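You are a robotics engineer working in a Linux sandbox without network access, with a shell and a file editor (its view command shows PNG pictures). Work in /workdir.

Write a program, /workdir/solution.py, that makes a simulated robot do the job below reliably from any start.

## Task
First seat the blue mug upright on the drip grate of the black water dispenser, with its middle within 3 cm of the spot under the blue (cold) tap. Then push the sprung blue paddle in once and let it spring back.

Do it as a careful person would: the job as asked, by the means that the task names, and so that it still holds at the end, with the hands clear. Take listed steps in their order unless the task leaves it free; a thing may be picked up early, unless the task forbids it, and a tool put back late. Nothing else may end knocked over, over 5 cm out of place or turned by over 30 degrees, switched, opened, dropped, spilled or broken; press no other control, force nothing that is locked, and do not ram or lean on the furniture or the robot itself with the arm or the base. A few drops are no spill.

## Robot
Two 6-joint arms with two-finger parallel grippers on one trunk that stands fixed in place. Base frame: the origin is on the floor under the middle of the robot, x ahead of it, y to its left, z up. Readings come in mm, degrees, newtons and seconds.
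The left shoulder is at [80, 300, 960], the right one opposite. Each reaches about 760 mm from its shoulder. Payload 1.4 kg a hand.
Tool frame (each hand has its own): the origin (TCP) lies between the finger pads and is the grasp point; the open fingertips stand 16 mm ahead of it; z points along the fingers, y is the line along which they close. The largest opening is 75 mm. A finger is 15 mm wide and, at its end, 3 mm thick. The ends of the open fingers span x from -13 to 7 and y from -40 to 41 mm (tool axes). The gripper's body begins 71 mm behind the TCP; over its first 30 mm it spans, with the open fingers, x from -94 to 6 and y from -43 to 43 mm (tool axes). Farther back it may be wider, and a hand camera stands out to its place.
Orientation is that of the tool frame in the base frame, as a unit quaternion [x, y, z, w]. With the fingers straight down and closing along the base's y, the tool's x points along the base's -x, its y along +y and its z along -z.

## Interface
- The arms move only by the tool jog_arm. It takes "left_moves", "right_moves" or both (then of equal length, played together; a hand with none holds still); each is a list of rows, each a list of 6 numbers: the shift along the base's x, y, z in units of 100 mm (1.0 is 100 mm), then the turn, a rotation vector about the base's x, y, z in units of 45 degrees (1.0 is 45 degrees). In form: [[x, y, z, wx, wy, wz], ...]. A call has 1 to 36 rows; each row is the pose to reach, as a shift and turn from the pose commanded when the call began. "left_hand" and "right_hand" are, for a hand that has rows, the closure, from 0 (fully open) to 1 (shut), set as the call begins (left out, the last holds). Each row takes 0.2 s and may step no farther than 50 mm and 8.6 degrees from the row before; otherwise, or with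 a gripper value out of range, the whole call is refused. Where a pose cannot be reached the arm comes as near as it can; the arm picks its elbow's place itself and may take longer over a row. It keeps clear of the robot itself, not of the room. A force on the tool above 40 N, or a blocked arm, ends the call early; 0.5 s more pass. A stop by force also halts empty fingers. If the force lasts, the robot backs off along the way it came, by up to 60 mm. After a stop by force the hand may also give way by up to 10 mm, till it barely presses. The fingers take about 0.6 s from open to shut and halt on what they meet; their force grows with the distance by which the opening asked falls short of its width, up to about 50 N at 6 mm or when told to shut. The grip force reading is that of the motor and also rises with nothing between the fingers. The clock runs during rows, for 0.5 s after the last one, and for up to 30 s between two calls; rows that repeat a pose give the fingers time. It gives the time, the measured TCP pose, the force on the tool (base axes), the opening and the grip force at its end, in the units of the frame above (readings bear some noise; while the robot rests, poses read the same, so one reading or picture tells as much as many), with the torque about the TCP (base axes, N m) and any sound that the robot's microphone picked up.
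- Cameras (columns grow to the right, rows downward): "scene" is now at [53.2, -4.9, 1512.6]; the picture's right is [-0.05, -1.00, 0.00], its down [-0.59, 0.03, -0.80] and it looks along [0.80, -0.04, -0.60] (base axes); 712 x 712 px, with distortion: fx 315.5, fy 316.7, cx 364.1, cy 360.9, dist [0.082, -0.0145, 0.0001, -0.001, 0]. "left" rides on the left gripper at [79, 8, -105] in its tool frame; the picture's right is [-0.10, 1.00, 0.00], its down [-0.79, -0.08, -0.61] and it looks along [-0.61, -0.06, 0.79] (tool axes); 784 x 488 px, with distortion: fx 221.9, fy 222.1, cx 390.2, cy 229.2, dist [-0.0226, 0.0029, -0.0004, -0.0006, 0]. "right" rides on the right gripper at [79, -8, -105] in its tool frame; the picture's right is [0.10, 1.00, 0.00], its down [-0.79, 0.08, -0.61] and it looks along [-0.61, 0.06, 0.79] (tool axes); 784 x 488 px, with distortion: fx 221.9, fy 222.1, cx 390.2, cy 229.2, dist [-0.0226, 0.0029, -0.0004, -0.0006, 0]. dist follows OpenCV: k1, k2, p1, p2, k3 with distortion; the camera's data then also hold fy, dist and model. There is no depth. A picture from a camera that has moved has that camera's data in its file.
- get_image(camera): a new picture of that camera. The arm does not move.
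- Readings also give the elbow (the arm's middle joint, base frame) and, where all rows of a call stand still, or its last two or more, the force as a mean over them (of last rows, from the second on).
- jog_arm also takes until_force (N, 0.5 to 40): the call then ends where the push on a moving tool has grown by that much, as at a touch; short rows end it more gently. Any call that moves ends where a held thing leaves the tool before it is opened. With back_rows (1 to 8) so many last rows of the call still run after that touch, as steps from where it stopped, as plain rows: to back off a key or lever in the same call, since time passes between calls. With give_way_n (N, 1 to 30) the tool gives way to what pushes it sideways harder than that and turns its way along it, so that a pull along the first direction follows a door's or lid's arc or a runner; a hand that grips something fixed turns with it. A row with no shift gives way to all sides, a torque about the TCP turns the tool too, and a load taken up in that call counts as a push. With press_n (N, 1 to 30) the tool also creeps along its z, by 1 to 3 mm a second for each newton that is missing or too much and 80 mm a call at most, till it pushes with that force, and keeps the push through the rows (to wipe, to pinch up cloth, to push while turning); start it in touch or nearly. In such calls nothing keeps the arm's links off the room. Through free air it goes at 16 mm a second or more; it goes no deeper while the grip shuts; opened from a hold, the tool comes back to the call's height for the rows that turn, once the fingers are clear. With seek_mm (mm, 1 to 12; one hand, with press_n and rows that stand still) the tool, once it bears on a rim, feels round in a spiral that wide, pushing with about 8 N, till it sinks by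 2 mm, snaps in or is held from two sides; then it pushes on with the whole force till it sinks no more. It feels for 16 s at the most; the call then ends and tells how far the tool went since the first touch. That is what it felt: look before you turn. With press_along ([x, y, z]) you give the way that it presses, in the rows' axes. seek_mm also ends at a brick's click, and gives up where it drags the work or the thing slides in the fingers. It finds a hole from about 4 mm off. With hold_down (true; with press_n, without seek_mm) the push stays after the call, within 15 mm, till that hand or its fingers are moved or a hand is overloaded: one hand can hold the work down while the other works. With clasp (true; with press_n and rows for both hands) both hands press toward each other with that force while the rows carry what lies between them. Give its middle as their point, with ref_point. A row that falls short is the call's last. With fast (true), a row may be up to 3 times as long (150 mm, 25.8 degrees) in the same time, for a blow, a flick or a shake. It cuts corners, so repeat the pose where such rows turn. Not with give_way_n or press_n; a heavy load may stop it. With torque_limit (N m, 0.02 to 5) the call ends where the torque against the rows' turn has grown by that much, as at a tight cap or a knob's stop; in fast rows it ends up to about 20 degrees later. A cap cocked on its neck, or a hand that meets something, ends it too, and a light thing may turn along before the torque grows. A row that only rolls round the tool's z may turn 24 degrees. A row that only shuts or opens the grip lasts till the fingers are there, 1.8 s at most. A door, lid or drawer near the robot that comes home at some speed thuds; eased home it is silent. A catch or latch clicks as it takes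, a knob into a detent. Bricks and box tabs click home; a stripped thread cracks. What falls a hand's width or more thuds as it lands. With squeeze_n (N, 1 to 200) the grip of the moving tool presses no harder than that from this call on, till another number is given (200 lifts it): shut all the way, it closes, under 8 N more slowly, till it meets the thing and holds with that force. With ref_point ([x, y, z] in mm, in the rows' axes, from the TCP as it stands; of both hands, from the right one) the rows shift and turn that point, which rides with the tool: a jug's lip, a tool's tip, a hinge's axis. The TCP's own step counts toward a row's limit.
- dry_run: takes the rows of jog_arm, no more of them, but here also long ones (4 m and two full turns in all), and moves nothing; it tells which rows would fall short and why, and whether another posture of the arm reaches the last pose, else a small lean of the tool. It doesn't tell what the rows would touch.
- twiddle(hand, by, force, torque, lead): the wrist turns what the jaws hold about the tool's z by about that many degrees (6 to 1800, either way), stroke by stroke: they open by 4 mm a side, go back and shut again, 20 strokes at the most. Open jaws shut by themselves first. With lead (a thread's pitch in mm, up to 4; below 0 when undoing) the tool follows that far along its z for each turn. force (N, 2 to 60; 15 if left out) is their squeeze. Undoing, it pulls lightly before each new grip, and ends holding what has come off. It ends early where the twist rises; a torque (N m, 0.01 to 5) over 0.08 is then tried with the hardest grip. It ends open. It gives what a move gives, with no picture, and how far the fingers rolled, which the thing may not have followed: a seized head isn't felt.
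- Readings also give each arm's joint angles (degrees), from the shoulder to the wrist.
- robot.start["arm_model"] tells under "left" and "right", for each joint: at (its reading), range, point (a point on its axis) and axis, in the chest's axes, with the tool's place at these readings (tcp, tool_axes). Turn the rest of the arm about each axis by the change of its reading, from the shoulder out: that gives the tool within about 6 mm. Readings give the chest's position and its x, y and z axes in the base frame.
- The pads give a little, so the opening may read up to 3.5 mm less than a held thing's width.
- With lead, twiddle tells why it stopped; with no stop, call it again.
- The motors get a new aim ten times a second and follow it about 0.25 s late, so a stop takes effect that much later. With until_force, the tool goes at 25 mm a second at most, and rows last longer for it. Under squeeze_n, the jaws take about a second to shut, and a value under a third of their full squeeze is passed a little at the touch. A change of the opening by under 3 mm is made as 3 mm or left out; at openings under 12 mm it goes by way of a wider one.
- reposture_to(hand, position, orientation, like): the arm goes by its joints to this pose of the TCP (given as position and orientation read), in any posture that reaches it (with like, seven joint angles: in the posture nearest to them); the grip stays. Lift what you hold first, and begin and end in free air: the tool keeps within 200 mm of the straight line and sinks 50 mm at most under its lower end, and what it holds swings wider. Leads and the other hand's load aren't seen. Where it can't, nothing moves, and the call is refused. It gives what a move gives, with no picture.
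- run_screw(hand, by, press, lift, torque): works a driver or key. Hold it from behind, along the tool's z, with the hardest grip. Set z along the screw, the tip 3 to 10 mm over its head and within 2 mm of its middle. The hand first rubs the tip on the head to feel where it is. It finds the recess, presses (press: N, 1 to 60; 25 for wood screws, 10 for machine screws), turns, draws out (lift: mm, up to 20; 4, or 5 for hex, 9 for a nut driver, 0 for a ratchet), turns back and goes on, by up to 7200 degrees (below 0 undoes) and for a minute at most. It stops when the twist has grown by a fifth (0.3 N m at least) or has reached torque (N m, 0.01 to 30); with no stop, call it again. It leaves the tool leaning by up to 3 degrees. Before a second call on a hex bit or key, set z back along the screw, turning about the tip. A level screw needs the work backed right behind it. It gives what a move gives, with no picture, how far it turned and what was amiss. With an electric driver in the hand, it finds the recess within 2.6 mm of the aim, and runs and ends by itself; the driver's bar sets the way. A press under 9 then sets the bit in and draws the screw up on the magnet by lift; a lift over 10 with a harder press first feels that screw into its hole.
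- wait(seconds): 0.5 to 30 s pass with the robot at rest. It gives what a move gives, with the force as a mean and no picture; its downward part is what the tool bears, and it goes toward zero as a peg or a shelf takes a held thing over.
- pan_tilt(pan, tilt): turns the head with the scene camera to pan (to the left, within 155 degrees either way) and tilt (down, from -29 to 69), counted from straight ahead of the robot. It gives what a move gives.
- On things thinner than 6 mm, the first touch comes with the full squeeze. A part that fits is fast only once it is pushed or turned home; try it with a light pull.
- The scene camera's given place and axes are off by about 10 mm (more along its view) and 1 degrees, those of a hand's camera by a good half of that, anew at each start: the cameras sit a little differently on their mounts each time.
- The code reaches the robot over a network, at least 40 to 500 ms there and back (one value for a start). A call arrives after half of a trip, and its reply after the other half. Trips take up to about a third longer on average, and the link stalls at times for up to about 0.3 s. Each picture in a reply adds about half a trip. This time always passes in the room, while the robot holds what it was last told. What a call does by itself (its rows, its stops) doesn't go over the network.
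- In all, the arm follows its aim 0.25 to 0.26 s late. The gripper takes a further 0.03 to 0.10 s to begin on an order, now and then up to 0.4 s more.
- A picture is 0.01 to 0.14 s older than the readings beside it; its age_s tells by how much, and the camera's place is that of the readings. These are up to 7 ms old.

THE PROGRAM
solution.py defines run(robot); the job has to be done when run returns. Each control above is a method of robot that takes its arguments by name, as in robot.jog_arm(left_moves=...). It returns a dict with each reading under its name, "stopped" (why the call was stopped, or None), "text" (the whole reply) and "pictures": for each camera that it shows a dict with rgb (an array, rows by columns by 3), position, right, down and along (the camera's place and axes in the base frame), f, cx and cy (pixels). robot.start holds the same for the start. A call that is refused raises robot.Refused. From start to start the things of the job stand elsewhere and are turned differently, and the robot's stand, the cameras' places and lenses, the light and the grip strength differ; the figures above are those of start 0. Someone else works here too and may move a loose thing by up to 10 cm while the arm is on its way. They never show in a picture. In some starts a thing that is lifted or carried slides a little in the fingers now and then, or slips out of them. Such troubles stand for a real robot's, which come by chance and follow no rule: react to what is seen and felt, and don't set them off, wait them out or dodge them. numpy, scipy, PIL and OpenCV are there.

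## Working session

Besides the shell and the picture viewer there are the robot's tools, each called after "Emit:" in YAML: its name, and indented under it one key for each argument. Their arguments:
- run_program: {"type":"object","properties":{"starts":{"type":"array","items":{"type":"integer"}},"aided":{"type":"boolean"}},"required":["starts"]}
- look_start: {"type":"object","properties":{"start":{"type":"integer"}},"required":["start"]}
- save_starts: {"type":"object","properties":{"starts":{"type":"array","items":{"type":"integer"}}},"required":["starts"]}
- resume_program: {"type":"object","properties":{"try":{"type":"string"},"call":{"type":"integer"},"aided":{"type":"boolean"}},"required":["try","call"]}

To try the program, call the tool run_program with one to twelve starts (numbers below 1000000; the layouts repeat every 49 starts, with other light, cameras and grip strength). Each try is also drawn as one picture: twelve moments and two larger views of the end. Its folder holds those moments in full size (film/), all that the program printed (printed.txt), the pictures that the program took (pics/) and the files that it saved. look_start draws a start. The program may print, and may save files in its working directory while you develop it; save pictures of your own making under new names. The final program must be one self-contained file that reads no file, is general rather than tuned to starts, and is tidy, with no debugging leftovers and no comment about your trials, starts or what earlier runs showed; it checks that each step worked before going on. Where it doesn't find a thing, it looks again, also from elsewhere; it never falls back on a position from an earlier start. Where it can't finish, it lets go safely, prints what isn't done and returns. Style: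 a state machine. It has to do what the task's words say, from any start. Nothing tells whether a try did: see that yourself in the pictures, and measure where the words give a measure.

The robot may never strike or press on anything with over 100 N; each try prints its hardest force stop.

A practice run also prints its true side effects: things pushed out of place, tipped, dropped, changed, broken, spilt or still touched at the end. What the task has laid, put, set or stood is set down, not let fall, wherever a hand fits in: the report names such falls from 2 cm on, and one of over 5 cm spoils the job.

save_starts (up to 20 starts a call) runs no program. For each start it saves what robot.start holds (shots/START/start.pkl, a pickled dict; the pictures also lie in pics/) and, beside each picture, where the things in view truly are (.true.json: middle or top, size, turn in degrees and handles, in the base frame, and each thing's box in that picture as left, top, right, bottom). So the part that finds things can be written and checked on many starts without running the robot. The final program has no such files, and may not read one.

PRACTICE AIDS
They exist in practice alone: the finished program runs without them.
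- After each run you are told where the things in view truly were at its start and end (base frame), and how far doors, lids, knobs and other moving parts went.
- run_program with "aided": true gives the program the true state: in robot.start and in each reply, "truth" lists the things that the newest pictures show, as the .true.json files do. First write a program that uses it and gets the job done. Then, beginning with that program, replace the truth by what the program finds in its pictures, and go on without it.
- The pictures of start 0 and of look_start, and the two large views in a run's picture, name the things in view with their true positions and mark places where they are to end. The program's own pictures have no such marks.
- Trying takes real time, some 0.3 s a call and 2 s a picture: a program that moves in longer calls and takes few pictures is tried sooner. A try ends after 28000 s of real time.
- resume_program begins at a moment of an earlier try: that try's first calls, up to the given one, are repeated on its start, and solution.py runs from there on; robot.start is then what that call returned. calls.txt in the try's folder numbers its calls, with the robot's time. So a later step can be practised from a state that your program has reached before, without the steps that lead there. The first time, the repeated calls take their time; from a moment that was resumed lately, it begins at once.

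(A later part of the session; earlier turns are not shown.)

```bash
cd /workdir && grep -v miss runs/031_start215/log.txt | head -80; ls runs/031_start215; wc -l src/*.py
```

```text
[0.0] STATE survey None  
[5.6]    mv l 17 [-270.9  390.8  115.1] y-57 p41 reach79 clr97 cmd [ 3.8 -3.1  2.2] F [-0.7  2.9 -2.9] w 75.1 
[9.3]    mv r 14 [-736.2  -87.3  114.2] y-72 p39 reach81 clr499 cmd [-1.3  1.8 -1.4] F [ 1.8 -1.   1.7] w 75.1 
[9.3] STATE search right  
[9.3]    fit 1 cold1.00/1.00 hot1.00/1.00 tray1.00/1.00 nose0.85/0.90
[9.3]    fit 2 cold1.00/1.00 hot1.00/1.00 tray1.00/1.00 mug0.96/1.00 nose0.85/0.90
[9.3]    fit 3 cold1.00/1.00 hot1.00/1.00 tray1.00/1.00 mug0.42/1.00 nose0.85/0.90
[9.3]    fit 4 cold1.00/1.00 hot1.00/1.00 tray1.00/1.00 mug0.96/1.00 nose0.85/0.90
[9.3] STATE decide right  
[15.8]    mv r 16 [-282.3   94.1  113.8] y-10 p22 reach114 clr152 cmd [ 6.  -0.7  1.7] F [-5.6  1.1 -2. ] w 75.1 
[15.8]    fit 5 cold1.00/1.00 hot1.00/1.00 tray1.00/1.00 nose0.00/0.00
[15.8]  locate right [ 7.3 -0.7 -3.7  0.  -0.7 -1.2] True
[15.8] STATE turn_mug right (np.float64(48.88324960502928), 0.25, 56, (35, 20), 14) 
[19.4]    mv r 10 [-211.   -72.9   26.3] y-44 p14 reach67 clr57 cmd [-2.4 -2.4 -8. ] F [-4.7  2.3  0.5] w 0.0 
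[19.4]    fit 6 cold0.18/0.38 hot1.00/1.00 tray0.70/0.70 mug0.97/0.98 nose0.40/0.40
[19.4]    fit 7 cold0.18/0.38 hot1.00/1.00 tray0.70/0.70 mug0.97/0.98 nose0.40/0.40
[19.4]    fit 8 cold0.18/0.38 hot1.00/1.00 tray0.70/0.70 mug0.97/0.98 nose0.40/0.40
[19.4]  see True [-177.5 -190.3  -40. ] a-26 lean0.0 e [ 6.  -1.5 -4.2 -0.  -1.1 -0.1] 
[22.5]    mv r 6 [-170.6 -109.1   17.1] y-44 p14 reach19 clr24 cmd [-0.8 -2.2 -5.3] F [-12.4   4.2  -1.3] w 0.0 
[22.5]    fit 9 cold0.24/0.26 hot0.28/0.30 tray0.47/0.47 mug0.72/0.87 nose0.37/0.37
[22.5]    fit 10 cold0.24/0.26 hot0.28/0.30 tray0.47/0.47 mug0.72/0.87 nose0.37/0.37
[22.5]    fit 11 cold0.24/0.26 hot0.28/0.30 tray0.47/0.47 mug0.47/0.77 nose0.37/0.37
[22.5]  see True [-178.4 -190.8  -40. ] a-98 lean0.0 e [ 6.1 -1.4 -4.5  0.  -1.3 -0.3] 
[27.5]    mv r 18 [-237.4 -167.6    3.1] y-10 p15 reach46 clr36 cmd [ 1.6  1.1 13.5] F [ 8.  -6.8 -0.1] w 0.0 
[29.3]    mv r 5 [-291.9 -154.8   47. ] y-10 p13 reach86 clr102 cmd [-2.1 -2.3  9.2] F [ 9.2 -7.8  0.1] w 0.0 
[31.9]    mv r 3 [-291.8 -154.    45.1] y-10 p14 reach86 clr96 cmd [-2.2 -3.1 11.1] F [0.5 0.5 0.1] w 75.1 
[31.9]    fit 12 cold0.06/0.06 hot0.60/0.60 tray1.00/1.00 mug0.15/0.92 nose0.77/0.77
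[31.9]    fit 13 cold0.06/0.06 hot0.60/0.60 tray1.00/1.00 mug0.94/1.00 nose0.77/0.77
[31.9]    fit 14 cold0.06/0.06 hot0.60/0.60 tray1.00/1.00 mug0.48/1.00 nose0.77/0.77
[31.9]  see True [-180.9 -188.   -40. ] a-93 lean0.0 e [ 2.1  1.  -5.  -0.2 -1.2 -1.6] 
[31.9] STATE search right  
[36.8]    mv r 17 [-737.7  -90.2  119.2] y-72 p39 reach77 clr502 cmd [0.7 2.5 3.5] F [ 1.1  0.3 -0.3] w 75.1 
[36.8]    fit 15 cold1.00/1.00 hot1.00/1.00 tray1.00/1.00 nose0.85/0.90
[36.8]    fit 16 cold1.00/1.00 hot1.00/1.00 tray1.00/1.00 mug0.96/1.00 nose0.85/0.90
[36.8]    fit 17 cold1.00/1.00 hot1.00/1.00 tray1.00/1.00 mug0.40/1.00 nose0.85/0.90
[36.8]    fit 18 cold1.00/1.00 hot1.00/1.00 tray1.00/1.00 mug0.96/1.00 nose0.85/0.90
[36.8] STATE decide right  
[36.8] END [-179.2 -189.2  -40. ] a-81 lean0.0  cpu 7
calls.txt
dbg001.jpg
dbg002.jpg
dbg003.jpg
dbg004.jpg
dbg005.jpg
dbg006.jpg
dbg007.jpg
dbg008.jpg
dbg009.jpg
dbg010.jpg
dbg011.jpg
dbg012.jpg
dbg013.jpg
dbg014.jpg
dbg015.jpg
dbg016.jpg
dbg017.jpg
dbg018.jpg
film
film.png
fit001.pkl
fit002.pkl
fit003.pkl
fit004.pkl
fit005.pkl
fit006.pkl
fit007.pkl
fit008.pkl
fit009.pkl
fit010.pkl
fit011.pkl
fit012.pkl
fit013.pkl
fit014.pkl
fit015.pkl
fit016.pkl
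fit017.pkl
fit018.pkl
log.txt
moves.pkl
pics
printed.txt
solution.py
  512 src/a_vision.py
  396 src/b_arm.py
  451 src/c_job.py
   60 src/d_debug.py
   26 src/e_exp.py
    3 src/e_slip.py
 1448 total
```

```bash
cd /workdir && cat src/c_job.py
```

```text
# ----------------------------------------------------------------------------- state machine

HAND_DOUBT = (5.0, 2.0)  # how much a hand's error changes from one posture to the next


class GiveUp(Exception):
    """The job can't be finished."""


class Job:
    """Each state is a method that does one step, checks it, and returns the next state."""

    VISITS = 14  # how often a state may be entered

    def __init__(self, robot):
        self.link = Link(robot)
        self.frame = self.head_error = None
        self.arms, self.takers, self.arm = [], [], None
        self.seats = {}   # for each arm, the merit and the pose of its best place on the grate
        self.mug = self.sweep = self.target = self.touch = None
        self.held = None  # the mug's pose in the tool frame while it is held
        self.width = 0.0  # the opening at which it was last seen to sit well
        self.placings = 0
        self.seated = self.touched = self.pushed = False

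    def run(self):
        state, visits = self.survey, Counter()
        try:
            while state:
                visits[state] += 1
                if visits[state] > self.VISITS:
                    raise GiveUp(f"no progress at the step '{state.__name__}'")
                try:
                    state = state()
                except Interrupted as stop:
                    print(f"Move interrupted ({stop}).")
                    state = self.recover
            print("Done: the mug stands under the cold tap, and the paddle was pushed once.")
        except (GiveUp, self.link.robot.Refused) as reason:
            self.stand_down()
            left = [text for text, done in (("seating the mug", self.seated),
                                            ("pushing the paddle", self.pushed)) if not done]
            print(f"Not done: {' and '.join(left) or 'the last check'} ({reason}).")

    # States

    def survey(self):
        """Find the dispenser, turning the head if need be, and draw both hands in."""
        for picture in self.head_pictures():
            found = find_dispenser(picture)
            if found:
                self.frame, self.head_error = found
                self.arms = [Arm(self.link, side, self.frame) for side in ("left", "right")]
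                self.seats = {arm: plan_seat(arm) for arm in self.arms}
                for self.arm in self.arms:
                    self.arm.park()
                return self.search
        raise GiveUp("the dispenser is not in sight")

    def search(self):
        """Find the mug with the head's camera or, failing that, with the hands' cameras."""
        self.arm.park()
        for picture in self.head_pictures():
            self.mug = self.spot_mug(picture)
            if self.mug:
                return self.decide
        for arm in self.arms:
            self.take(arm)
            view = self.locate(arm)
            self.mug = find_mug(view, HAND_DOUBT)
            if self.mug:
                return self.decide
        self.seated = False
        raise GiveUp("no upright mug is in sight")

    def decide(self):
        """Choose what the mug needs next, and the arm for it."""
        self.seated = self.in_place()
        if self.seated:
            return self.finish if self.touched else self.aim
        for takers in (self.seaters(), self.arms):
            self.takers = takers
            ease = {arm: min(pinch_merit(arm, self.mug), 16) for arm in takers}
            able = [arm for arm in takers if ease[arm] > 0 or self.mug.p[2] > COUNTER_Z / 2]
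            if able:
                self.take(max(able, key=lambda a: ease[a] + self.seats[a][0] + 4 * (a is self.arm)))
                return self.grasp
            self.sweep = plan_sweep(self.arms, takers, self.mug)
            if self.sweep:
                after = sweep_path(self.sweep, self.mug)[1]
                if abs(self.sweep.angle) > 45 or max(pinch_merit(a, after) for a in takers) > 5 \
                        or takers is self.arms:
                    self.take(self.sweep.arm)
                    return self.turn_mug
        if not self.arm.parked:
            return self.search
        raise GiveUp("the mug's handle is out of reach")

    def turn_mug(self):
        """Push the handle round with the side of the shut fingers."""
        arm = self.arm

        def beside(back):
            path = sweep_path(self.sweep, self.mug)[0]
            return Pose(path.p[0] - back * path.R[0, :, 2], path.R[0])

        arm.travel(beside(55), opening=0)
        if not self.mug_stayed(25):
            return self.look_again
        self.sweep = plan_sweep([arm], self.takers, self.mug)
        if not self.sweep:
            return self.look_again
        arm.follow([arm.eased(beside(40)), beside(0)], 10)
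        if not self.mug_stayed(15):
            return self.look_again
        path, self.mug = sweep_path(self.sweep, self.mug)
        poses = [Pose(*pose) for pose in zip(*path)]
        free = poses[-1].shifted(10 * np.sign(self.sweep.angle) * poses[-1].R[:, 1])
        arm.follow(poses + [poses[-1], free], 8)
        arm.follow([arm.eased(free.shifted(15 * Z - 60 * free.R[:, 2]))], 15)
        arm.grip(FULLY_OPEN)
        return self.decide if self.see_handle() else self.search

    def grasp(self):
        """Bring the open fingers round the handle, by sight, and pinch it."""
        arm, opening = self.arm, pinch_opening(self.mug)
        nearly_seated = off_spot(self.mug) < TOLERANCE + 15
        pinch = TIP_PINCH if nearly_seated else PINCH
        before = arm.eased(self.mug @ PINCH.plus(np.array([60, 0, 30, 0, -6, 0])))
        if np.linalg.norm(before.p - arm.pose().p) < 70:
            arm.follow([before], 20, opening)
        else:
            arm.travel(before, opening)
        if not self.mug_stayed(25):
            return self.look_again
        arm.follow([arm.eased(self.mug @ pinch.shifted(35 * X)),
                    self.mug @ pinch.shifted(8 * X)], 12)
        for _ in range(2):
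            if not self.mug_stayed(12):
                return self.look_again
            arm.settle(self.mug @ pinch)
        arm.grip(0)
        if not self.holding():
            arm.grip(LOOSE)
            return self.look_again
        self.held, self.width = arm.pose().inverse() @ self.mug, arm.opening()
        return self.slide if nearly_seated else self.lift

    def lift(self):
        """Raise the mug just clear of what it stands on, and choose where it goes."""
        arm = self.arm
        raised = self.mug.shifted(14 * Z)
        arm.follow([self.hand_for(raised)], 2.5, load=1.0)
        if not (self.bring(raised) and self.check_hold()):
            return self.recover
        if arm in self.seaters():
            self.target = plan_seat(arm)[1]
        else:
            self.target = plan_handover(arm, self.seaters())
        return self.carry

    def carry(self):
        """Carry the mug low along the counter and, if it is to be seated, over the tray's edge."""
        above = self.target.shifted(18 * Z)
        if self.mug.p[2] < COUNTER_Z / 2:
            lane = Pose(np.array([-135, self.mug.p[1], COUNTER_Z + 16]), self.mug.R)
            ahead = Pose(np.array([-125, above.p[1], COUNTER_Z + 16]), above.R)
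            if not (self.bring(lane) and self.bring(ahead) and self.check_hold()):
                return self.recover
            if self.target.p[2] > COUNTER_Z / 2:
                if not self.bring(Pose(np.r_[-105, above.p[1:]], above.R)):
                    return self.recover
        if not (self.bring(above, 65) and self.check_hold()):
            return self.recover
        return self.set_down

    def set_down(self):
        """Lower the mug onto its place, let go, and look where it stands."""
        self.arm.follow([self.hand_for(self.target)], 2.5, load=0.0, learn=False)
        if not self.check_hold():
            return self.recover
        self.unhand()
        self.placings += 1
        return self.look_again

    def slide(self):
        """Slide the mug the last bit along the grate, let go, and look where it stands."""
        self.target = Pose(-MUG_MIDDLE[0] / 2 * self.mug.R[:, 0], self.mug.R)
        self.arm.follow([self.hand_for(self.target)], 2.5, learn=False)
        self.unhand()
        self.placings += 1
        return self.look_again

    def look_again(self):
        """Draw the empty hand back from the mug and see where the mug is now."""
        arm = self.arm
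        arm.back_off(60)
        pose = arm.pose()
        yaw = bearing(pose.R[:, 2])
        arm.follow([arm.eased(Pose(pose.p - 30 * heading(yaw) + 35 * Z, pointing(yaw, 25)))], 25,
                   FULLY_OPEN)
        return self.decide if self.see_handle() else self.search

    def recover(self):
        """After a slip or a stop: set down what is still held, and start over from what is seen."""
        self.let_go()
        return self.look_again if self.mug and self.arm.pose().p[0] > -260 else self.search

    def aim(self):
        """Bring the shut fingertips just before the cold paddle, by sight."""
        self.take(max(self.arms, key=lambda a: plan_push(a)[0] + 5 * (a is self.arm)))
        arm, self.touch = self.arm, plan_push(self.arm)[1]
        arm.travel(self.touch.shifted(-75 * X))
        if self.see_paddle() is None:
            self.locate(arm)
            return self.aim
        self.mug = self.spot_mug(self.link.picture("scene")) or self.mug
        if off_spot(self.mug) > TOLERANCE:
            return self.search
        near = self.touch.shifted(-14 * X)
        arm.follow([self.touch.shifted(-45 * X), near], 12, opening=0)
        self.see_paddle()
        arm.settle(near, 3)
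        arm.follow([self.touch.shifted(-6 * X)], 3)
        return self.push

    def push(self):
        """Push the paddle in, harder step by step, until it is seen or felt to be at its stop."""
        arm, angle, stride = self.arm, 0.0, 3.0
        self.touched = True
        at_rest = self.see_paddle(0, 3) or 0.0
        further = (self.touch.p - arm.pose().p)[0] + 0.8 * PUSH_LEVER * np.radians(PADDLE_SWING)
        for _ in range(10):
            before, stop = angle, ""
            try:
                arm.play([arm.command.shifted(further * X)], stride)
            except Interrupted as reason:
                stop = str(reason)
            at_stop = np.linalg.norm(arm.force()) > 32 or "thud" in self.link.readings["text"]
            felt = np.degrees((arm.pose().apply(FINGERTIP) - PUSH_POINT)[0] / PUSH_LEVER)
            seen = self.see_paddle(np.clip(felt, 0, PADDLE_SWING), 3)
            angle = felt - 1.5 if seen is None else seen - at_rest
            self.pushed = max(before, angle) > PADDLE_SWING - (5 if "force" in stop else 2.5)
            stalled = self.pushed and (at_stop or angle < before + 0.3)
            if stop or stalled or angle > PADDLE_SWING - 0.4:
                break
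            further = 0.8 * PUSH_LEVER * np.radians(PADDLE_SWING - angle)
            further, stride = further + (2 if self.pushed or angle > before + 2 else 4), 1.5
        return self.release

    def release(self):
        """Draw the fingers back and see the paddle return."""
        self.arm.rest()
        self.arm.follow([self.touch.shifted(-12 * X)], 5)
        angle = self.see_paddle(0, 4) or 0.0
        self.arm.follow([self.touch.shifted(-75 * X)], 15)
        if angle > PADDLE_SWING / 2:
            raise GiveUp("the paddle did not spring back")
        return self.search

    def finish(self):
        """Take the hands away."""
        self.arm.park()
        if not self.pushed:
            raise GiveUp("the paddle was not seen to go all the way in")
        return None

    # Seeing

    def head_pictures(self):
        """Pictures from the head: first as it stands, then turned to other sides."""
        yield self.link.picture("scene")
        for pan, tilt in ((0, 35), (-25, 38), (25, 38), (-55, 35), (55, 35), (0, 20)):
            self.link.call("pan_tilt", pan=pan, tilt=tilt)
            yield self.link.picture("scene")

    def spot_mug(self, picture):
        """The standing mug in a picture from the head, or None."""
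        view = View(picture, self.frame.inverse() @ camera_pose(picture), error=self.head_error)
        centre_on_paddles(view, 16)
        match_scene(view, (5, 1), (6, 3, 2))
        return find_mug(view, (1, 0.1))

    def locate(self, arm):
        """Face the bay with the hand's camera to learn where the hand truly is."""
        middle = PADDLE_MIDDLE + COLD_TO_HOT / 2
        yaw = np.clip(bearing(middle - arm.root), -30, 30)
        for distance, aside, pitch in ((230, 0, 22), (230, 35, 25), (230, -35, 25), (190, 0, 10)):
            place = np.r_[middle[:2], 115] - distance * heading(yaw)
            arm.travel(Pose(place, pointing(yaw + aside, pitch)))
            view = arm.view()
            centre_on_paddles(view, 60)
            share = match_scene(view, (20, 3), (14, 10, 7, 5, 3, 2)).share
            if agrees(share["cold"]) and agrees(share["hot"]):
                arm.error, arm.located = view.error, True
                self.seats[arm] = plan_seat(arm)
                return view
        raise GiveUp(f"the {arm.side} hand's camera does not find the paddles")

    def see_mug(self, doubt=10):
        """Look for the standing mug with the working hand's camera, near where it last was."""
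        view = self.arm.view()
        centre_on_paddles(view, 16)
        mug = find_mug(view, HAND_DOUBT, self.mug, doubt)
        if mug:
            self.mug, self.arm.error = mug, view.error
        return mug is not None

    def see_handle(self):
        """Whether the mug is seen with its handle toward the hand; in profile its turn is unclear."""
        if not self.see_mug():
            return False
        return abs(bearing((self.mug.inverse() @ self.arm.pose() @ self.arm.mount).p)) < 40

    def mug_stayed(self, distance):
        """Whether the mug is seen about where it was. From close by, its handle may not show."""
        before = self.mug
        if not self.see_mug(distance / 6) or np.linalg.norm(self.mug.p - before.p) > distance:
            return False
        if abs(self.mug.minus(before)[5]) > 12:
            self.mug = Pose(self.mug.p, before.R)
        return True

    def check_hold(self):
        """See how the mug sits in the fingers, and whether it can be carried on like that."""
        arm = self.arm
        view = arm.view()
        mug = find_held_mug(view, arm.pose() @ self.held)
        if not mug:
            return False
        arm.error = view.error
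        self.held, self.width = arm.pose().inverse() @ mug, arm.opening()
        return lean(PINCH @ self.held) < 9

    def see_paddle(self, angle=0.0, doubt=0.0):
        """The cold paddle's angle as the working hand's camera shows it, or None."""
        view = self.arm.view()
        if not doubt:
            centre_on_paddles(view, 24)
        match = match_scene(view, HAND_DOUBT, (12, 8, 5, 3, 2), swing=angle, swing_doubt=doubt)
        if not (agrees(match.share["cold"], 0.15) and agrees(match.share["hot"], 0.15)):
            return None
        self.arm.error = view.error
        return match.paddle_angle

    def in_place(self):
        """Whether the mug is seated; before the push, with a margin that shrinks with each try."""
        margin = 0 if self.touched else max(3, 10 - 2 * self.placings)
        return off_spot(self.mug) < TOLERANCE - margin

    # Handling

    def seaters(self):
        """The arms that are fit to set the mug on the grate."""
        best = max(rating for rating, _ in self.seats.values())
        return [arm for arm in self.arms if self.seats[arm][0] >= min(5, best - 2)]

    def take(self, arm):
        """Make this the working arm, with the other one out of the way."""
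        if arm is not self.arm:
            self.arm.park()
            self.arm = arm
        if not arm.located:
            self.locate(arm)

    def holding(self):
        return HANDLE_WIDTHS[0] < self.arm.opening() < HANDLE_WIDTHS[1]

    def still_held(self, pose):
        """Look at the mug if the fingers have given, or the hand has risen above its pose."""
        arm = self.arm
        steady = abs(arm.opening() - self.width) < 0.7 and arm.pose().p[2] < pose.p[2] + 7
        return self.holding() and (steady or self.check_hold())

    def hand_for(self, mug):
        """The tool pose that holds the mug like this, or leaning where the camera needs room."""
        hand = mug @ self.held.inverse()
        leaning = mug.plus(np.r_[0, 0, 0, max(0, 9 - dip(hand)) * hand.R[:, 1]])
        return leaning.shifted(0.6 * lean(leaning) * Z) @ self.held.inverse()

    def bring(self, mug, leg=110):
        """Move the held mug to a pose in legs, taking up the sag; whether it got there."""
        arm, start, goal = self.arm, self.arm.pose(), self.hand_for(mug)
        step = goal.minus(start)
        legs = int(np.linalg.norm(step[:3]) / leg) + 1
        for number in range(1, legs + 1):
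            pose = start.plus(step * number / legs)
            for _ in range(3):
                if np.linalg.norm(pose.minus(arm.pose())) > 4.5:
                    arm.follow([pose], 22, learn=False)
                    if not self.still_held(pose):
                        return False
                    arm.learn()
            if np.linalg.norm(pose.p - arm.pose().p) > 10:
                return False
        return True

    def roll_upright(self, place):
        """Stand the held mug's toe at its place, loosen the pinch, and roll it onto its foot."""
        arm = self.arm
        shift = place.apply(TOE) - (arm.pose() @ self.held).apply(TOE)
        arm.play([arm.command.shifted(shift * (1, 1, 0))], 8)
        shift = place.apply(TOE) - (arm.pose() @ self.held).apply(TOE)
        hand = arm.pose().shifted(shift)
        arm.follow([hand], 4, load=0.0, learn=False)
        mug = hand @ self.held
        if lean(mug) > 5:
            pivot = HANDLE[np.argmin(np.linalg.norm(self.held.apply(HANDLE), axis=1))]
            toe, own = upright(TOE, 0), self.held.apply(pivot)
            roll = subdivide([mug @ toe, place @ toe], 45, 3)
            axes = pointing(bearing(hand.R[:, 2]), np.linspace(dip(hand), dip(PINCH), len(roll)))
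            arm.grip(0, LIGHT_SQUEEZE)
            arm.follow([Pose(stage.apply(pivot - TOE) - R @ own, R)
                        for stage, R in zip(roll, axes)], 8, learn=False)

    def let_go(self):
        """Free the working hand: a mug in it goes onto the nearest level place."""
        if self.held and self.holding():
            self.check_hold()
            mug = self.arm.pose() @ self.held
            x, y, z = mug.apply(TOE)
            if x > TRAY_X + TRAY_RADIUS and z > COUNTER_Z / 2:
                toe = (38, np.clip(y, -15, 15), 0)
            else:
                toe = (np.interp(lean(mug), (45, 60), (-108, -130)), y, COUNTER_Z)
            self.roll_upright(upright(toe, bearing(mug.R[:, 1]) - 90) @ upright(-TOE, 0))
        if self.held:
            self.unhand()

    def unhand(self):
        """Open the fingers once they neither bear nor press."""
        self.arm.rest()
        self.mug, self.held = self.arm.pose() @ self.held, None
        self.arm.grip(LOOSE)

    def stand_down(self):
        """Let go and take the hand away, as far as the robot allows."""
        if self.arm:
            try:
                self.let_go()
                if not self.arm.parked:
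                    self.arm.back_off(50)
                self.arm.park()
            except (Interrupted, self.link.robot.Refused) as stop:
                print(f"The hand could not be taken away ({stop}).")


def run(robot):
    Job(robot).run()
```

```bash
cd /workdir && cat src/b_arm.py
```

```text
# -------------------------------------------------------------------------------------- arms

UPPER_ARM, FOREARM, WRIST_LINK, SHOULDER_OFFSET = 264.0, 252.0, 74.0, 20.0
WRIST = np.array([-44.0, 0.0, -167.0])  # where the last two joint axes meet, in the tool frame
FULL_SQUEEZE, LIGHT_SQUEEZE = 200, 4    # newtons; in the light one a pinched handle can pivot

# Boxes (low corner, high corner) that the hands keep out of.
FAR = 5000
OBSTACLES = np.array([
    ((COUNTER_X, -FAR, -FAR), (FAR, FAR, COUNTER_Z)),  # counter
    ((-55, -FAR, -FAR), (FAR, FAR, 0)),                # drip tray
    ((-52, -FAR, -FAR), (FAR, -69, FAR)),              # right wall of the bay
    ((-52, 173, -FAR), (FAR, FAR, FAR)),               # left wall of the bay
    ((-60, -25, 162), (FAR, 130, FAR)),                # paddles
    ((-60, -FAR, 290), (FAR, FAR, FAR)),               # head of the dispenser
    ((-80, -FAR, -FAR), (FAR, -155, 11)),              # tray of the coffee machine
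    ((-100, -FAR, 240), (FAR, -150, FAR)),             # head of the coffee machine
    ((-60, -FAR, -FAR), (FAR, -540, FAR)),             # pot of stirrers
    ((-72, 275, -FAR), (FAR, FAR, FAR)),               # stacks of lids and cups
    ((-110, 400, -FAR), (FAR, FAR, FAR)),              # rack
], float)


def clearance(poses, opening):
    """The room between the hand and the fixtures, for one pose or for arrays of them."""
    half = opening / 2
    balls = np.array([(0, half + 1, 10, 7), (5, half + 27, -58, 2), (-92, half + 27, -60, 2),
                      (-80, 46, -73, 2), (0, 46, -73, 2), (82, 8, -109, 18), (*WRIST, 55)])
    balls = np.r_[balls, balls * (1, -1, 1, 1)]
    centres = (poses.p[..., None, :] + balls[:, :3] @ np.swapaxes(poses.R, -1, -2))[..., None, :]
    gaps = np.maximum(OBSTACLES[:, 0] - centres, centres - OBSTACLES[:, 1])
    distances = np.linalg.norm(np.maximum(gaps, 0), axis=-1) + np.minimum(gaps.max(-1), 0)
    return (distances.min(-1) - balls[:, 3]).min(-1)


class Interrupted(Exception):
    """A move ended before its last row."""


class Link:
    """The robot and its latest readings."""

    def __init__(self, robot):
        self.robot, self.readings = robot, dict(robot.start)

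    def call(self, control, **arguments):
        reply = getattr(self.robot, control)(**arguments)
        self.readings.update(reply)
        return reply

    def picture(self, camera):
        return self.robot.get_image(camera=camera)["pictures"][camera]

    def tool(self, side):
        return Pose(np.array(self.readings[side + "_position"], float),
                    Rotation.from_quat(self.readings[side + "_orientation"]).as_matrix())


class Lag:
    """How far the command has to lead the pose wanted, because an arm's joints are soft.

    Each joint lags by a steady part, by friction against the way it last turned, and by its give
    under the mug's weight. A Kalman filter learns these three from where the moves end.
    """

    FRICTION = np.array([0.22, 0.75, 0, 0.6, 0.5, 0.3, 0.3])  # degrees
    GIVE = np.array([0, 0.18, 0, 0.1, 0.8, 0.8, 0.8])  # degrees per (mm of rise per degree)
    GUESS = np.r_[np.zeros(7), FRICTION, GIVE]
    DOUBT = np.r_[np.full(7, 0.3), 0.45 * FRICTION, 0.25 * GIVE]
    NOISE = np.repeat((1.0, 0.3), 3)

    def __init__(self, model, trunk):
        self.model, self.trunk = model, trunk
        self.sense = np.zeros(7)
        self.state, self.spread = self.GUESS, np.diag(self.DOUBT ** 2)

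    def jacobian(self, angles):
        """The tool's step for one degree of each joint, in columns."""
        link, points, axes = self.trunk, [], []
        for point, axis, change in zip(np.array(self.model["point"]), np.array(self.model["axis"]),
                                       angles - self.model["at"]):
            points.append(link.apply(point))
            axes.append(link.R @ axis)
            link = link @ Pose(point, turn(change * axis)) @ upright(-point, 0)
        levers = link.apply(np.array(self.model["tcp"])) - points
        return np.c_[np.radians(np.cross(axes, levers)), axes].T

    def terms(self, angles, pose, load):
        """The matrix that makes the tool's lag out of the state."""
        jacobian = self.jacobian(angles)
        rise = jacobian[2] + np.radians(np.cross(jacobian[3:].T, PINCH.p[0] * pose.R[:, 2])[:, 2])
        return np.hstack([jacobian, jacobian * self.sense, jacobian * load * rise])

    def leads(self, angles, path, loads):
        """The lead at each pose of a path but the first, where the joints have these angles."""
        for last, pose, load in zip(path, path[1:], loads[1:]):
            weights = 1 / self.NOISE
            step = np.linalg.lstsq(np.r_[weights[:, None] * self.jacobian(angles), 0.1 * np.eye(7)],
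                                   np.r_[weights * pose.minus(last), np.zeros(7)], rcond=None)[0]
            angles = angles + step
            self.sense = np.clip(self.sense + step / 0.06, -1, 1)
            yield self.terms(angles, pose, load) @ self.state

    def learn(self, terms, lag):
        spread = self.spread + np.diag(0.12 * self.DOUBT ** 2 * terms.any(0))
        gain = spread @ terms.T @ np.linalg.inv(terms @ spread @ terms.T + np.diag(self.NOISE ** 2))
        self.state = np.clip(self.state + gain @ (lag - terms @ self.state),
                             self.GUESS - 2 * self.DOUBT, self.GUESS + 4 * self.DOUBT)
        self.spread = 0.9 * (spread - gain @ terms @ spread)


def subdivide(poses, stride, angle):
    """A path through the poses in steps of at most `stride` mm and `angle` degrees."""
    path = poses[:1]
    for last, pose in zip(poses, poses[1:]):
        step = pose.minus(last)
        count = int(max(np.linalg.norm(step[:3]) / stride, np.linalg.norm(step[3:]) / angle)) + 1
        path += [last.plus(step * number / count) for number in range(1, count + 1)]
    return path


class Arm:
    """One arm, moved by true poses of its tool in the dispenser's frame.

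    `error` leads from the pose read to the true one and comes from the hand's camera. `load` is
    the part of the mug's weight that the hand bears. `adrift` tells, from 0 to 1, how unsure the
    commanded pose is since a move ended early.
    """

    def __init__(self, link, side, frame):
        self.link, self.side, self.frame = link, side, frame
        start = link.robot.start
        model = start["arm_model"][side]
        trunk = frame.inverse() @ Pose(np.array(start["chest position"], float),
                                       np.array(start["chest axes"]).T)
        column, shoulder = trunk.apply(np.array(model["point"][:2]))
        self.root = np.r_[column[:2], shoulder[2]]
        self.outward = np.sign(model["point"][0][1])
        self.lag, self.load, self.adrift = Lag(model, trunk), 0.0, 0.0
        self.error, self.command = np.zeros(6), self.read()
        self.mount = link.tool(side).inverse() @ camera_pose(start["pictures"][side])
        self.calibrated = self.located = self.parked = False
        self.calibrate(start["pictures"][side])

    def read(self):
        return self.frame.inverse() @ self.link.tool(self.side)

    def pose(self):
        return self.read().plus(self.error)

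    def opening(self):
        return self.link.readings[self.side + "_gripper_width"]

    def angles(self):
        return np.array(self.link.readings[self.side + "_joint angles"], float)

    def force(self):
        return np.array(self.link.readings[self.side + "_wrist_force"]) @ self.frame.R

    def slack(self, poses):
        """For poses as read: how far the arm is from straight, and how far within all limits."""
        wrist = poses.p + poses.R @ WRIST - self.root
        radial, along = heading(bearing(wrist)), poses.R[..., 2]
        radius, forward = np.hypot(wrist[..., 0], wrist[..., 1]), np.sum(along * radial, -1)
        slope = np.arctan2(-along[..., 2], forward)
        out = radius - WRIST_LINK * np.cos(slope) - SHOULDER_OFFSET
        up = wrist[..., 2] + WRIST_LINK * np.sin(slope)
        span = np.hypot(out, up)
        cosine = (span ** 2 + FOREARM ** 2 - UPPER_ARM ** 2) / (2 * span * FOREARM)
        bend = np.degrees(slope + np.arctan2(up, out) - np.arccos(np.clip(cosine, -1, 1)))
        swivel = np.degrees(np.arccos(np.clip(np.hypot(forward, along[..., 2]), 0, 1)))
        spare = UPPER_ARM + FOREARM - span
        return spare, np.min([spare, spare - (swivel - 20) / 5, span - 130, radius - 70,
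                              2 * (95 - bend), 2 * (bend + 70), 2 * (78 - swivel)], 0)

    def reach(self, poses):
        """How far true poses lie within the workspace, for one pose or for arrays of them."""
        return self.slack(poses.plus(-self.error))[1]

    def drawn_in(self, command):
        """A commanded pose, moved toward the shoulder if it would pull the arm straight."""
        inward = heading(bearing(self.root - command.apply(WRIST)))
        return command.shifted(max(0, 1 - self.slack(command)[0]) * inward)

    def calibrate(self, picture):
        if not self.calibrated and self.opening() > FULLY_OPEN - 1:
            mount = find_mount(picture, self.link.tool(self.side))
            if mount:
                self.mount, self.calibrated = mount, True

    def view(self):
        picture = self.link.picture(self.side)
        self.calibrate(picture)
        view = View(picture, self.read(), self.mount, self.error)
        for part in gripper_parts(self.opening()):
            view.hide(self.pose().apply(part))
        return view

    def play(self, commands, stride=45, opening=None, squeeze=FULL_SQUEEZE):
        """Send commanded poses as rows of at most `stride` mm, with a new grip if given."""
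        self.parked = False
        commands = subdivide([self.command] + commands, stride, 8.2)[1:]
        for first in range(0, len(commands), 36):
            batch = [self.drawn_in(command) for command in commands[first:first + 36]]
            steps = np.array([command.minus(self.command) for command in batch])
            rows = np.c_[steps[:, :3] @ self.frame.R.T / 100, steps[:, 3:] @ self.frame.R.T / 45]
            arguments = {self.side + "_moves": rows.tolist()}
            if opening is not None:
                arguments[self.side + "_hand"] = 1 - opening / FULLY_OPEN
                arguments["squeeze_n"] = squeeze
            reply = self.link.call("jog_arm", **arguments)
            if reply["stopped"] or "out of reach" in reply["text"]:
                self.adrift = 1.0
                self.learn()
                raise Interrupted(reply["stopped"] or f"the {self.side} hand fell short")
            self.command = batch[-1]
        if np.linalg.norm(commands[-1].p - self.command.p) > 12:
            raise Interrupted(f"too far for the {self.side} hand")

    def follow(self, poses, stride, opening=None, load=None, learn=True):
        """Go through true poses at `stride` mm a row, with a new opening and load if given."""
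        path = subdivide([self.pose()] + poses, stride, 7)
        loads = np.linspace(self.load, self.load if load is None else load, len(path))
        self.load = loads[-1]
        self.play([pose.plus(-self.error).plus(lead) for pose, lead
                   in zip(path[1:], self.lag.leads(self.angles(), path, loads))], opening=opening)
        if learn:
            self.learn()

    def learn(self):
        """From where the hand came to rest, learn the lag and, if adrift, the commanded pose."""
        terms = self.lag.terms(self.angles(), self.pose(), self.load)
        likely = self.read().plus(terms @ self.lag.state)
        self.command = self.command.plus(self.adrift * likely.minus(self.command))
        self.adrift *= 0.75
        self.lag.learn(terms, self.command.minus(self.read()))

    def settle(self, pose, tolerance=2.5, tries=3):
        """Take up what the hand has stayed short of the pose."""
        for _ in range(tries):
            if np.linalg.norm(pose.minus(self.pose())) > tolerance:
                self.follow([pose], 8)

    def grip(self, opening, squeeze=FULL_SQUEEZE):
        self.play([self.command] * 3, opening=opening, squeeze=squeeze)

    def rest(self):
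        """Ease the command to where the hand is, so that it neither bears nor presses."""
        self.load = 0.0
        self.play([self.read()], 8)

    def eased(self, pose):
        """For a pose in free air, the nearest one that is well within reach and has room."""
        pull, swing, nod = grid(range(0, 121, 10), range(-48, 49, 4), range(-20, 21, 10)).T
        poses = Pose(pose.p + pull[:, None] * heading(bearing(self.root - pose.p)),
                     pointing(bearing(pose.R[:, 1]) - 90 + swing, min(dip(pose), 40) + nod))
        ease = np.minimum(self.reach(poses), 10) + np.minimum(clearance(poses, FULLY_OPEN), 10)
        best = np.argmin(pull + abs(swing) + 2 * abs(nod) - 3 * ease)
        return Pose(poses.p[best], poses.R[best])

    def aloft(self, pose):
        """The nearest pose from which the hand passes above the mug and before the machines."""
        x, y, z = pose.p
        return self.eased(Pose(np.array([min(x, -200), y, max(z, 115)]), pose.R))

    def travel(self, pose, opening=FULLY_OPEN):
        """Take the empty hand from one pose in free air to another."""
        self.follow([self.aloft(self.pose()), self.aloft(pose), self.eased(pose)], 35, opening)

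    def back_off(self, distance):
        """Draw the fingers straight back, level, from what they were at."""
        pose = self.pose()
        self.follow([self.eased(pose.shifted(-distance * heading(bearing(pose.R[:, 2]))))], 15)

    def park(self):
        """Rest the hand near its shoulder, out of the other's way and of the head's sight."""
        if self.parked:
            return
        for swing in (30, 15, 0, -15, -30):
            yaw = self.outward * swing - bearing(self.frame.R[:, 0])
            pose = Pose(np.r_[self.root[:2], 115] + 290 * heading(yaw), pointing(yaw, 40))
            if pose.p[0] < COUNTER_X - 20:
                break
        self.travel(pose)
        self.parked = True


# ---------------------------------------------------------------------------------- planning

PINCH = Pose(np.array([52.0, 0.0, 52.0]), pointing(180.0, 17.0))  # the tool in the mug's frame
TIP_PINCH = PINCH.shifted(22 * X)  # reaches farther, but is fit only to slide the mug
HANDLE_WIDTHS = (7.0, 19.0)  # openings at which the fingers hold the handle
LOOSE = 36.0                 # an opening that frees the handle and fits before the bay
TURN_CENTRE = 24.0           # pushed at the bar, a mug turns about a point so far beyond its axis
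TOLERANCE = 30.0             # of the mug's middle from the spot under the tap
PUSH_POINT = np.array([PADDLE_X, 0.0, 184.0])
PUSH_LEVER = PADDLE_HINGE[2] - PUSH_POINT[2]

Sweep = namedtuple("Sweep", "arm angle inward height slants pitch")


def merit(arm, poses, opening):
    """How comfortably the arm takes poses; below zero it can't."""
    return np.minimum(arm.reach(poses) - 2, clearance(poses, opening) - 4)


def pinch_opening(mug):
    return FULLY_OPEN if clearance(mug @ PINCH, FULLY_OPEN) > 8 else LOOSE


def pinch_merit(arm, mug):
    return merit(arm, mug @ PINCH, LOOSE)


def off_spot(mug):
    """How far the mug's middle, taken with or without the handle, is from the spot."""
    return max(np.hypot(*mug.p[:2]), np.hypot(*mug.apply(MUG_MIDDLE)[:2]))


def plan_seat(arm):
    """The merit and the pose of the best place on the grate for a mug that this arm holds."""
    def rate(mug):
        hand = mug @ PINCH
        return min(merit(arm, hand, LOOSE), merit(arm, hand.shifted(20 * Z), LOOSE), 14,
                   0.5 * (TOLERANCE + 6 - off_spot(mug))) - 0.1 * off_spot(mug)

    seats = [upright((x, y, 0), 180 + yaw)
             for x, y, yaw in grid(range(-16, 12, 2), range(-9, 13, 3), range(-35, 36, 5))]
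    best = max(seats, key=rate)
    return rate(best), best


def plan_handover(giver, takers):
    """A place on the counter that the arm holding the mug and one of the takers both reach."""
    places = [upright((-145, y, COUNTER_Z), 180 + yaw)
              for y, yaw in grid(range(-400, 301, 20), range(-30, 31, 10))]
    return max(places, key=lambda mug: min(giver.reach((mug @ PINCH).shifted(25 * Z)),
                                           max(taker.reach(mug @ PINCH) for taker in takers)))


def sweep_path(sweep, mug):
    """The tool poses that push the handle round by the sweep's angle, and the mug after them.

    The slant of the fingers against the handle's plane goes from the first of `slants` to the
    second. The bar follows a spiral that closes by `inward` per unit of arc, and faster while
    the slant is so steep that the fingers would slide off.
    """
    sense = np.sign(sweep.angle)
    yaws = bearing(mug.R[:, 0]) + np.linspace(0, sweep.angle, 13)
    slants = np.linspace(*sweep.slants, len(yaws))
    radius, outward = BAR[0] + TURN_CENTRE, heading(yaws)
    inward = np.maximum(sweep.inward, 0.25 * np.tan(np.radians(slants - 12)))
    drift = inward[:, None] * outward * radius * np.radians(abs(yaws[1] - yaws[0]))
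    centres = mug.p - TURN_CENTRE * outward[0] - np.cumsum(drift, 0) + (drift + drift[0]) / 2
    axes = pointing(yaws + 180 + sense * slants, sweep.pitch)
    tool = centres + radius * outward + sweep.height * Z + axes @ (0, 8 * sense, 6)
    tool[0] += 14 * sense * axes[0, :, 1]
    return Pose(tool, axes), upright(centres[-1] + TURN_CENTRE * outward[-1], yaws[-1])


def plan_sweep(arms, takers, mug):
    """The sweep after which one of the takers best pinches the handle, or None if none helps."""
    away = wrap(180 - bearing(mug.R[:, 0]))
    best_score, best = -np.inf, None
    for arm, rest, (inward, height), first, last, pitch in product(
            arms, (-100, -70, -45, -30, -15, 0, 15, 30, 45, 70, 100),
            ((0.12, 56), (0.25, 56), (0.45, 56), (0.12, 68)),
            (35, 50, 65, 78, 90), (5, 20, 35), (14, 22, 30)):
        angle = away - rest
        if not 20 <= abs(angle) <= 125 or abs(rest) > max(abs(away) - 15, 15):
            continue
        sweep = Sweep(arm, angle, inward, height, (first, last), pitch)
        path, after = sweep_path(sweep, mug)
        ease = merit(arm, path, 0).min()
        if ease < -10:
            continue
        taker = max(min(pinch_merit(other, after), 25) + 4 * (other is arm) for other in takers)
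        score = (2 * min(ease, 14) + 4 * min(ease, 0) + taker - 0.01 * (after.p[0] + 140) ** 2
                 - 0.25 * abs(rest) - 0.3 * abs(first - 40) - 0.1 * abs(last - 20) - height)
        if score > best_score:
            best_score, best = score, sweep
    return best


def plan_push(arm):
    """The merit and the pose of the best way for this arm to touch the cold paddle."""
    def rate(pose):
        slant = np.linalg.norm(pose.R[:, 2] - pointing(0.0, -8.0)[:, 2])
        return min(arm.reach(pose.shifted(30 * X)), 25) - 20 * slant

    touches = [Pose(PUSH_POINT - axes @ FINGERTIP, axes)
               for axes in pointing(*grid(range(-30, 31, 5), (-14, -8, 0, 8)).T)]
    best = max(touches, key=rate)
    return rate(best) - 0.3 * abs(bearing(PUSH_POINT - arm.root)), best
```

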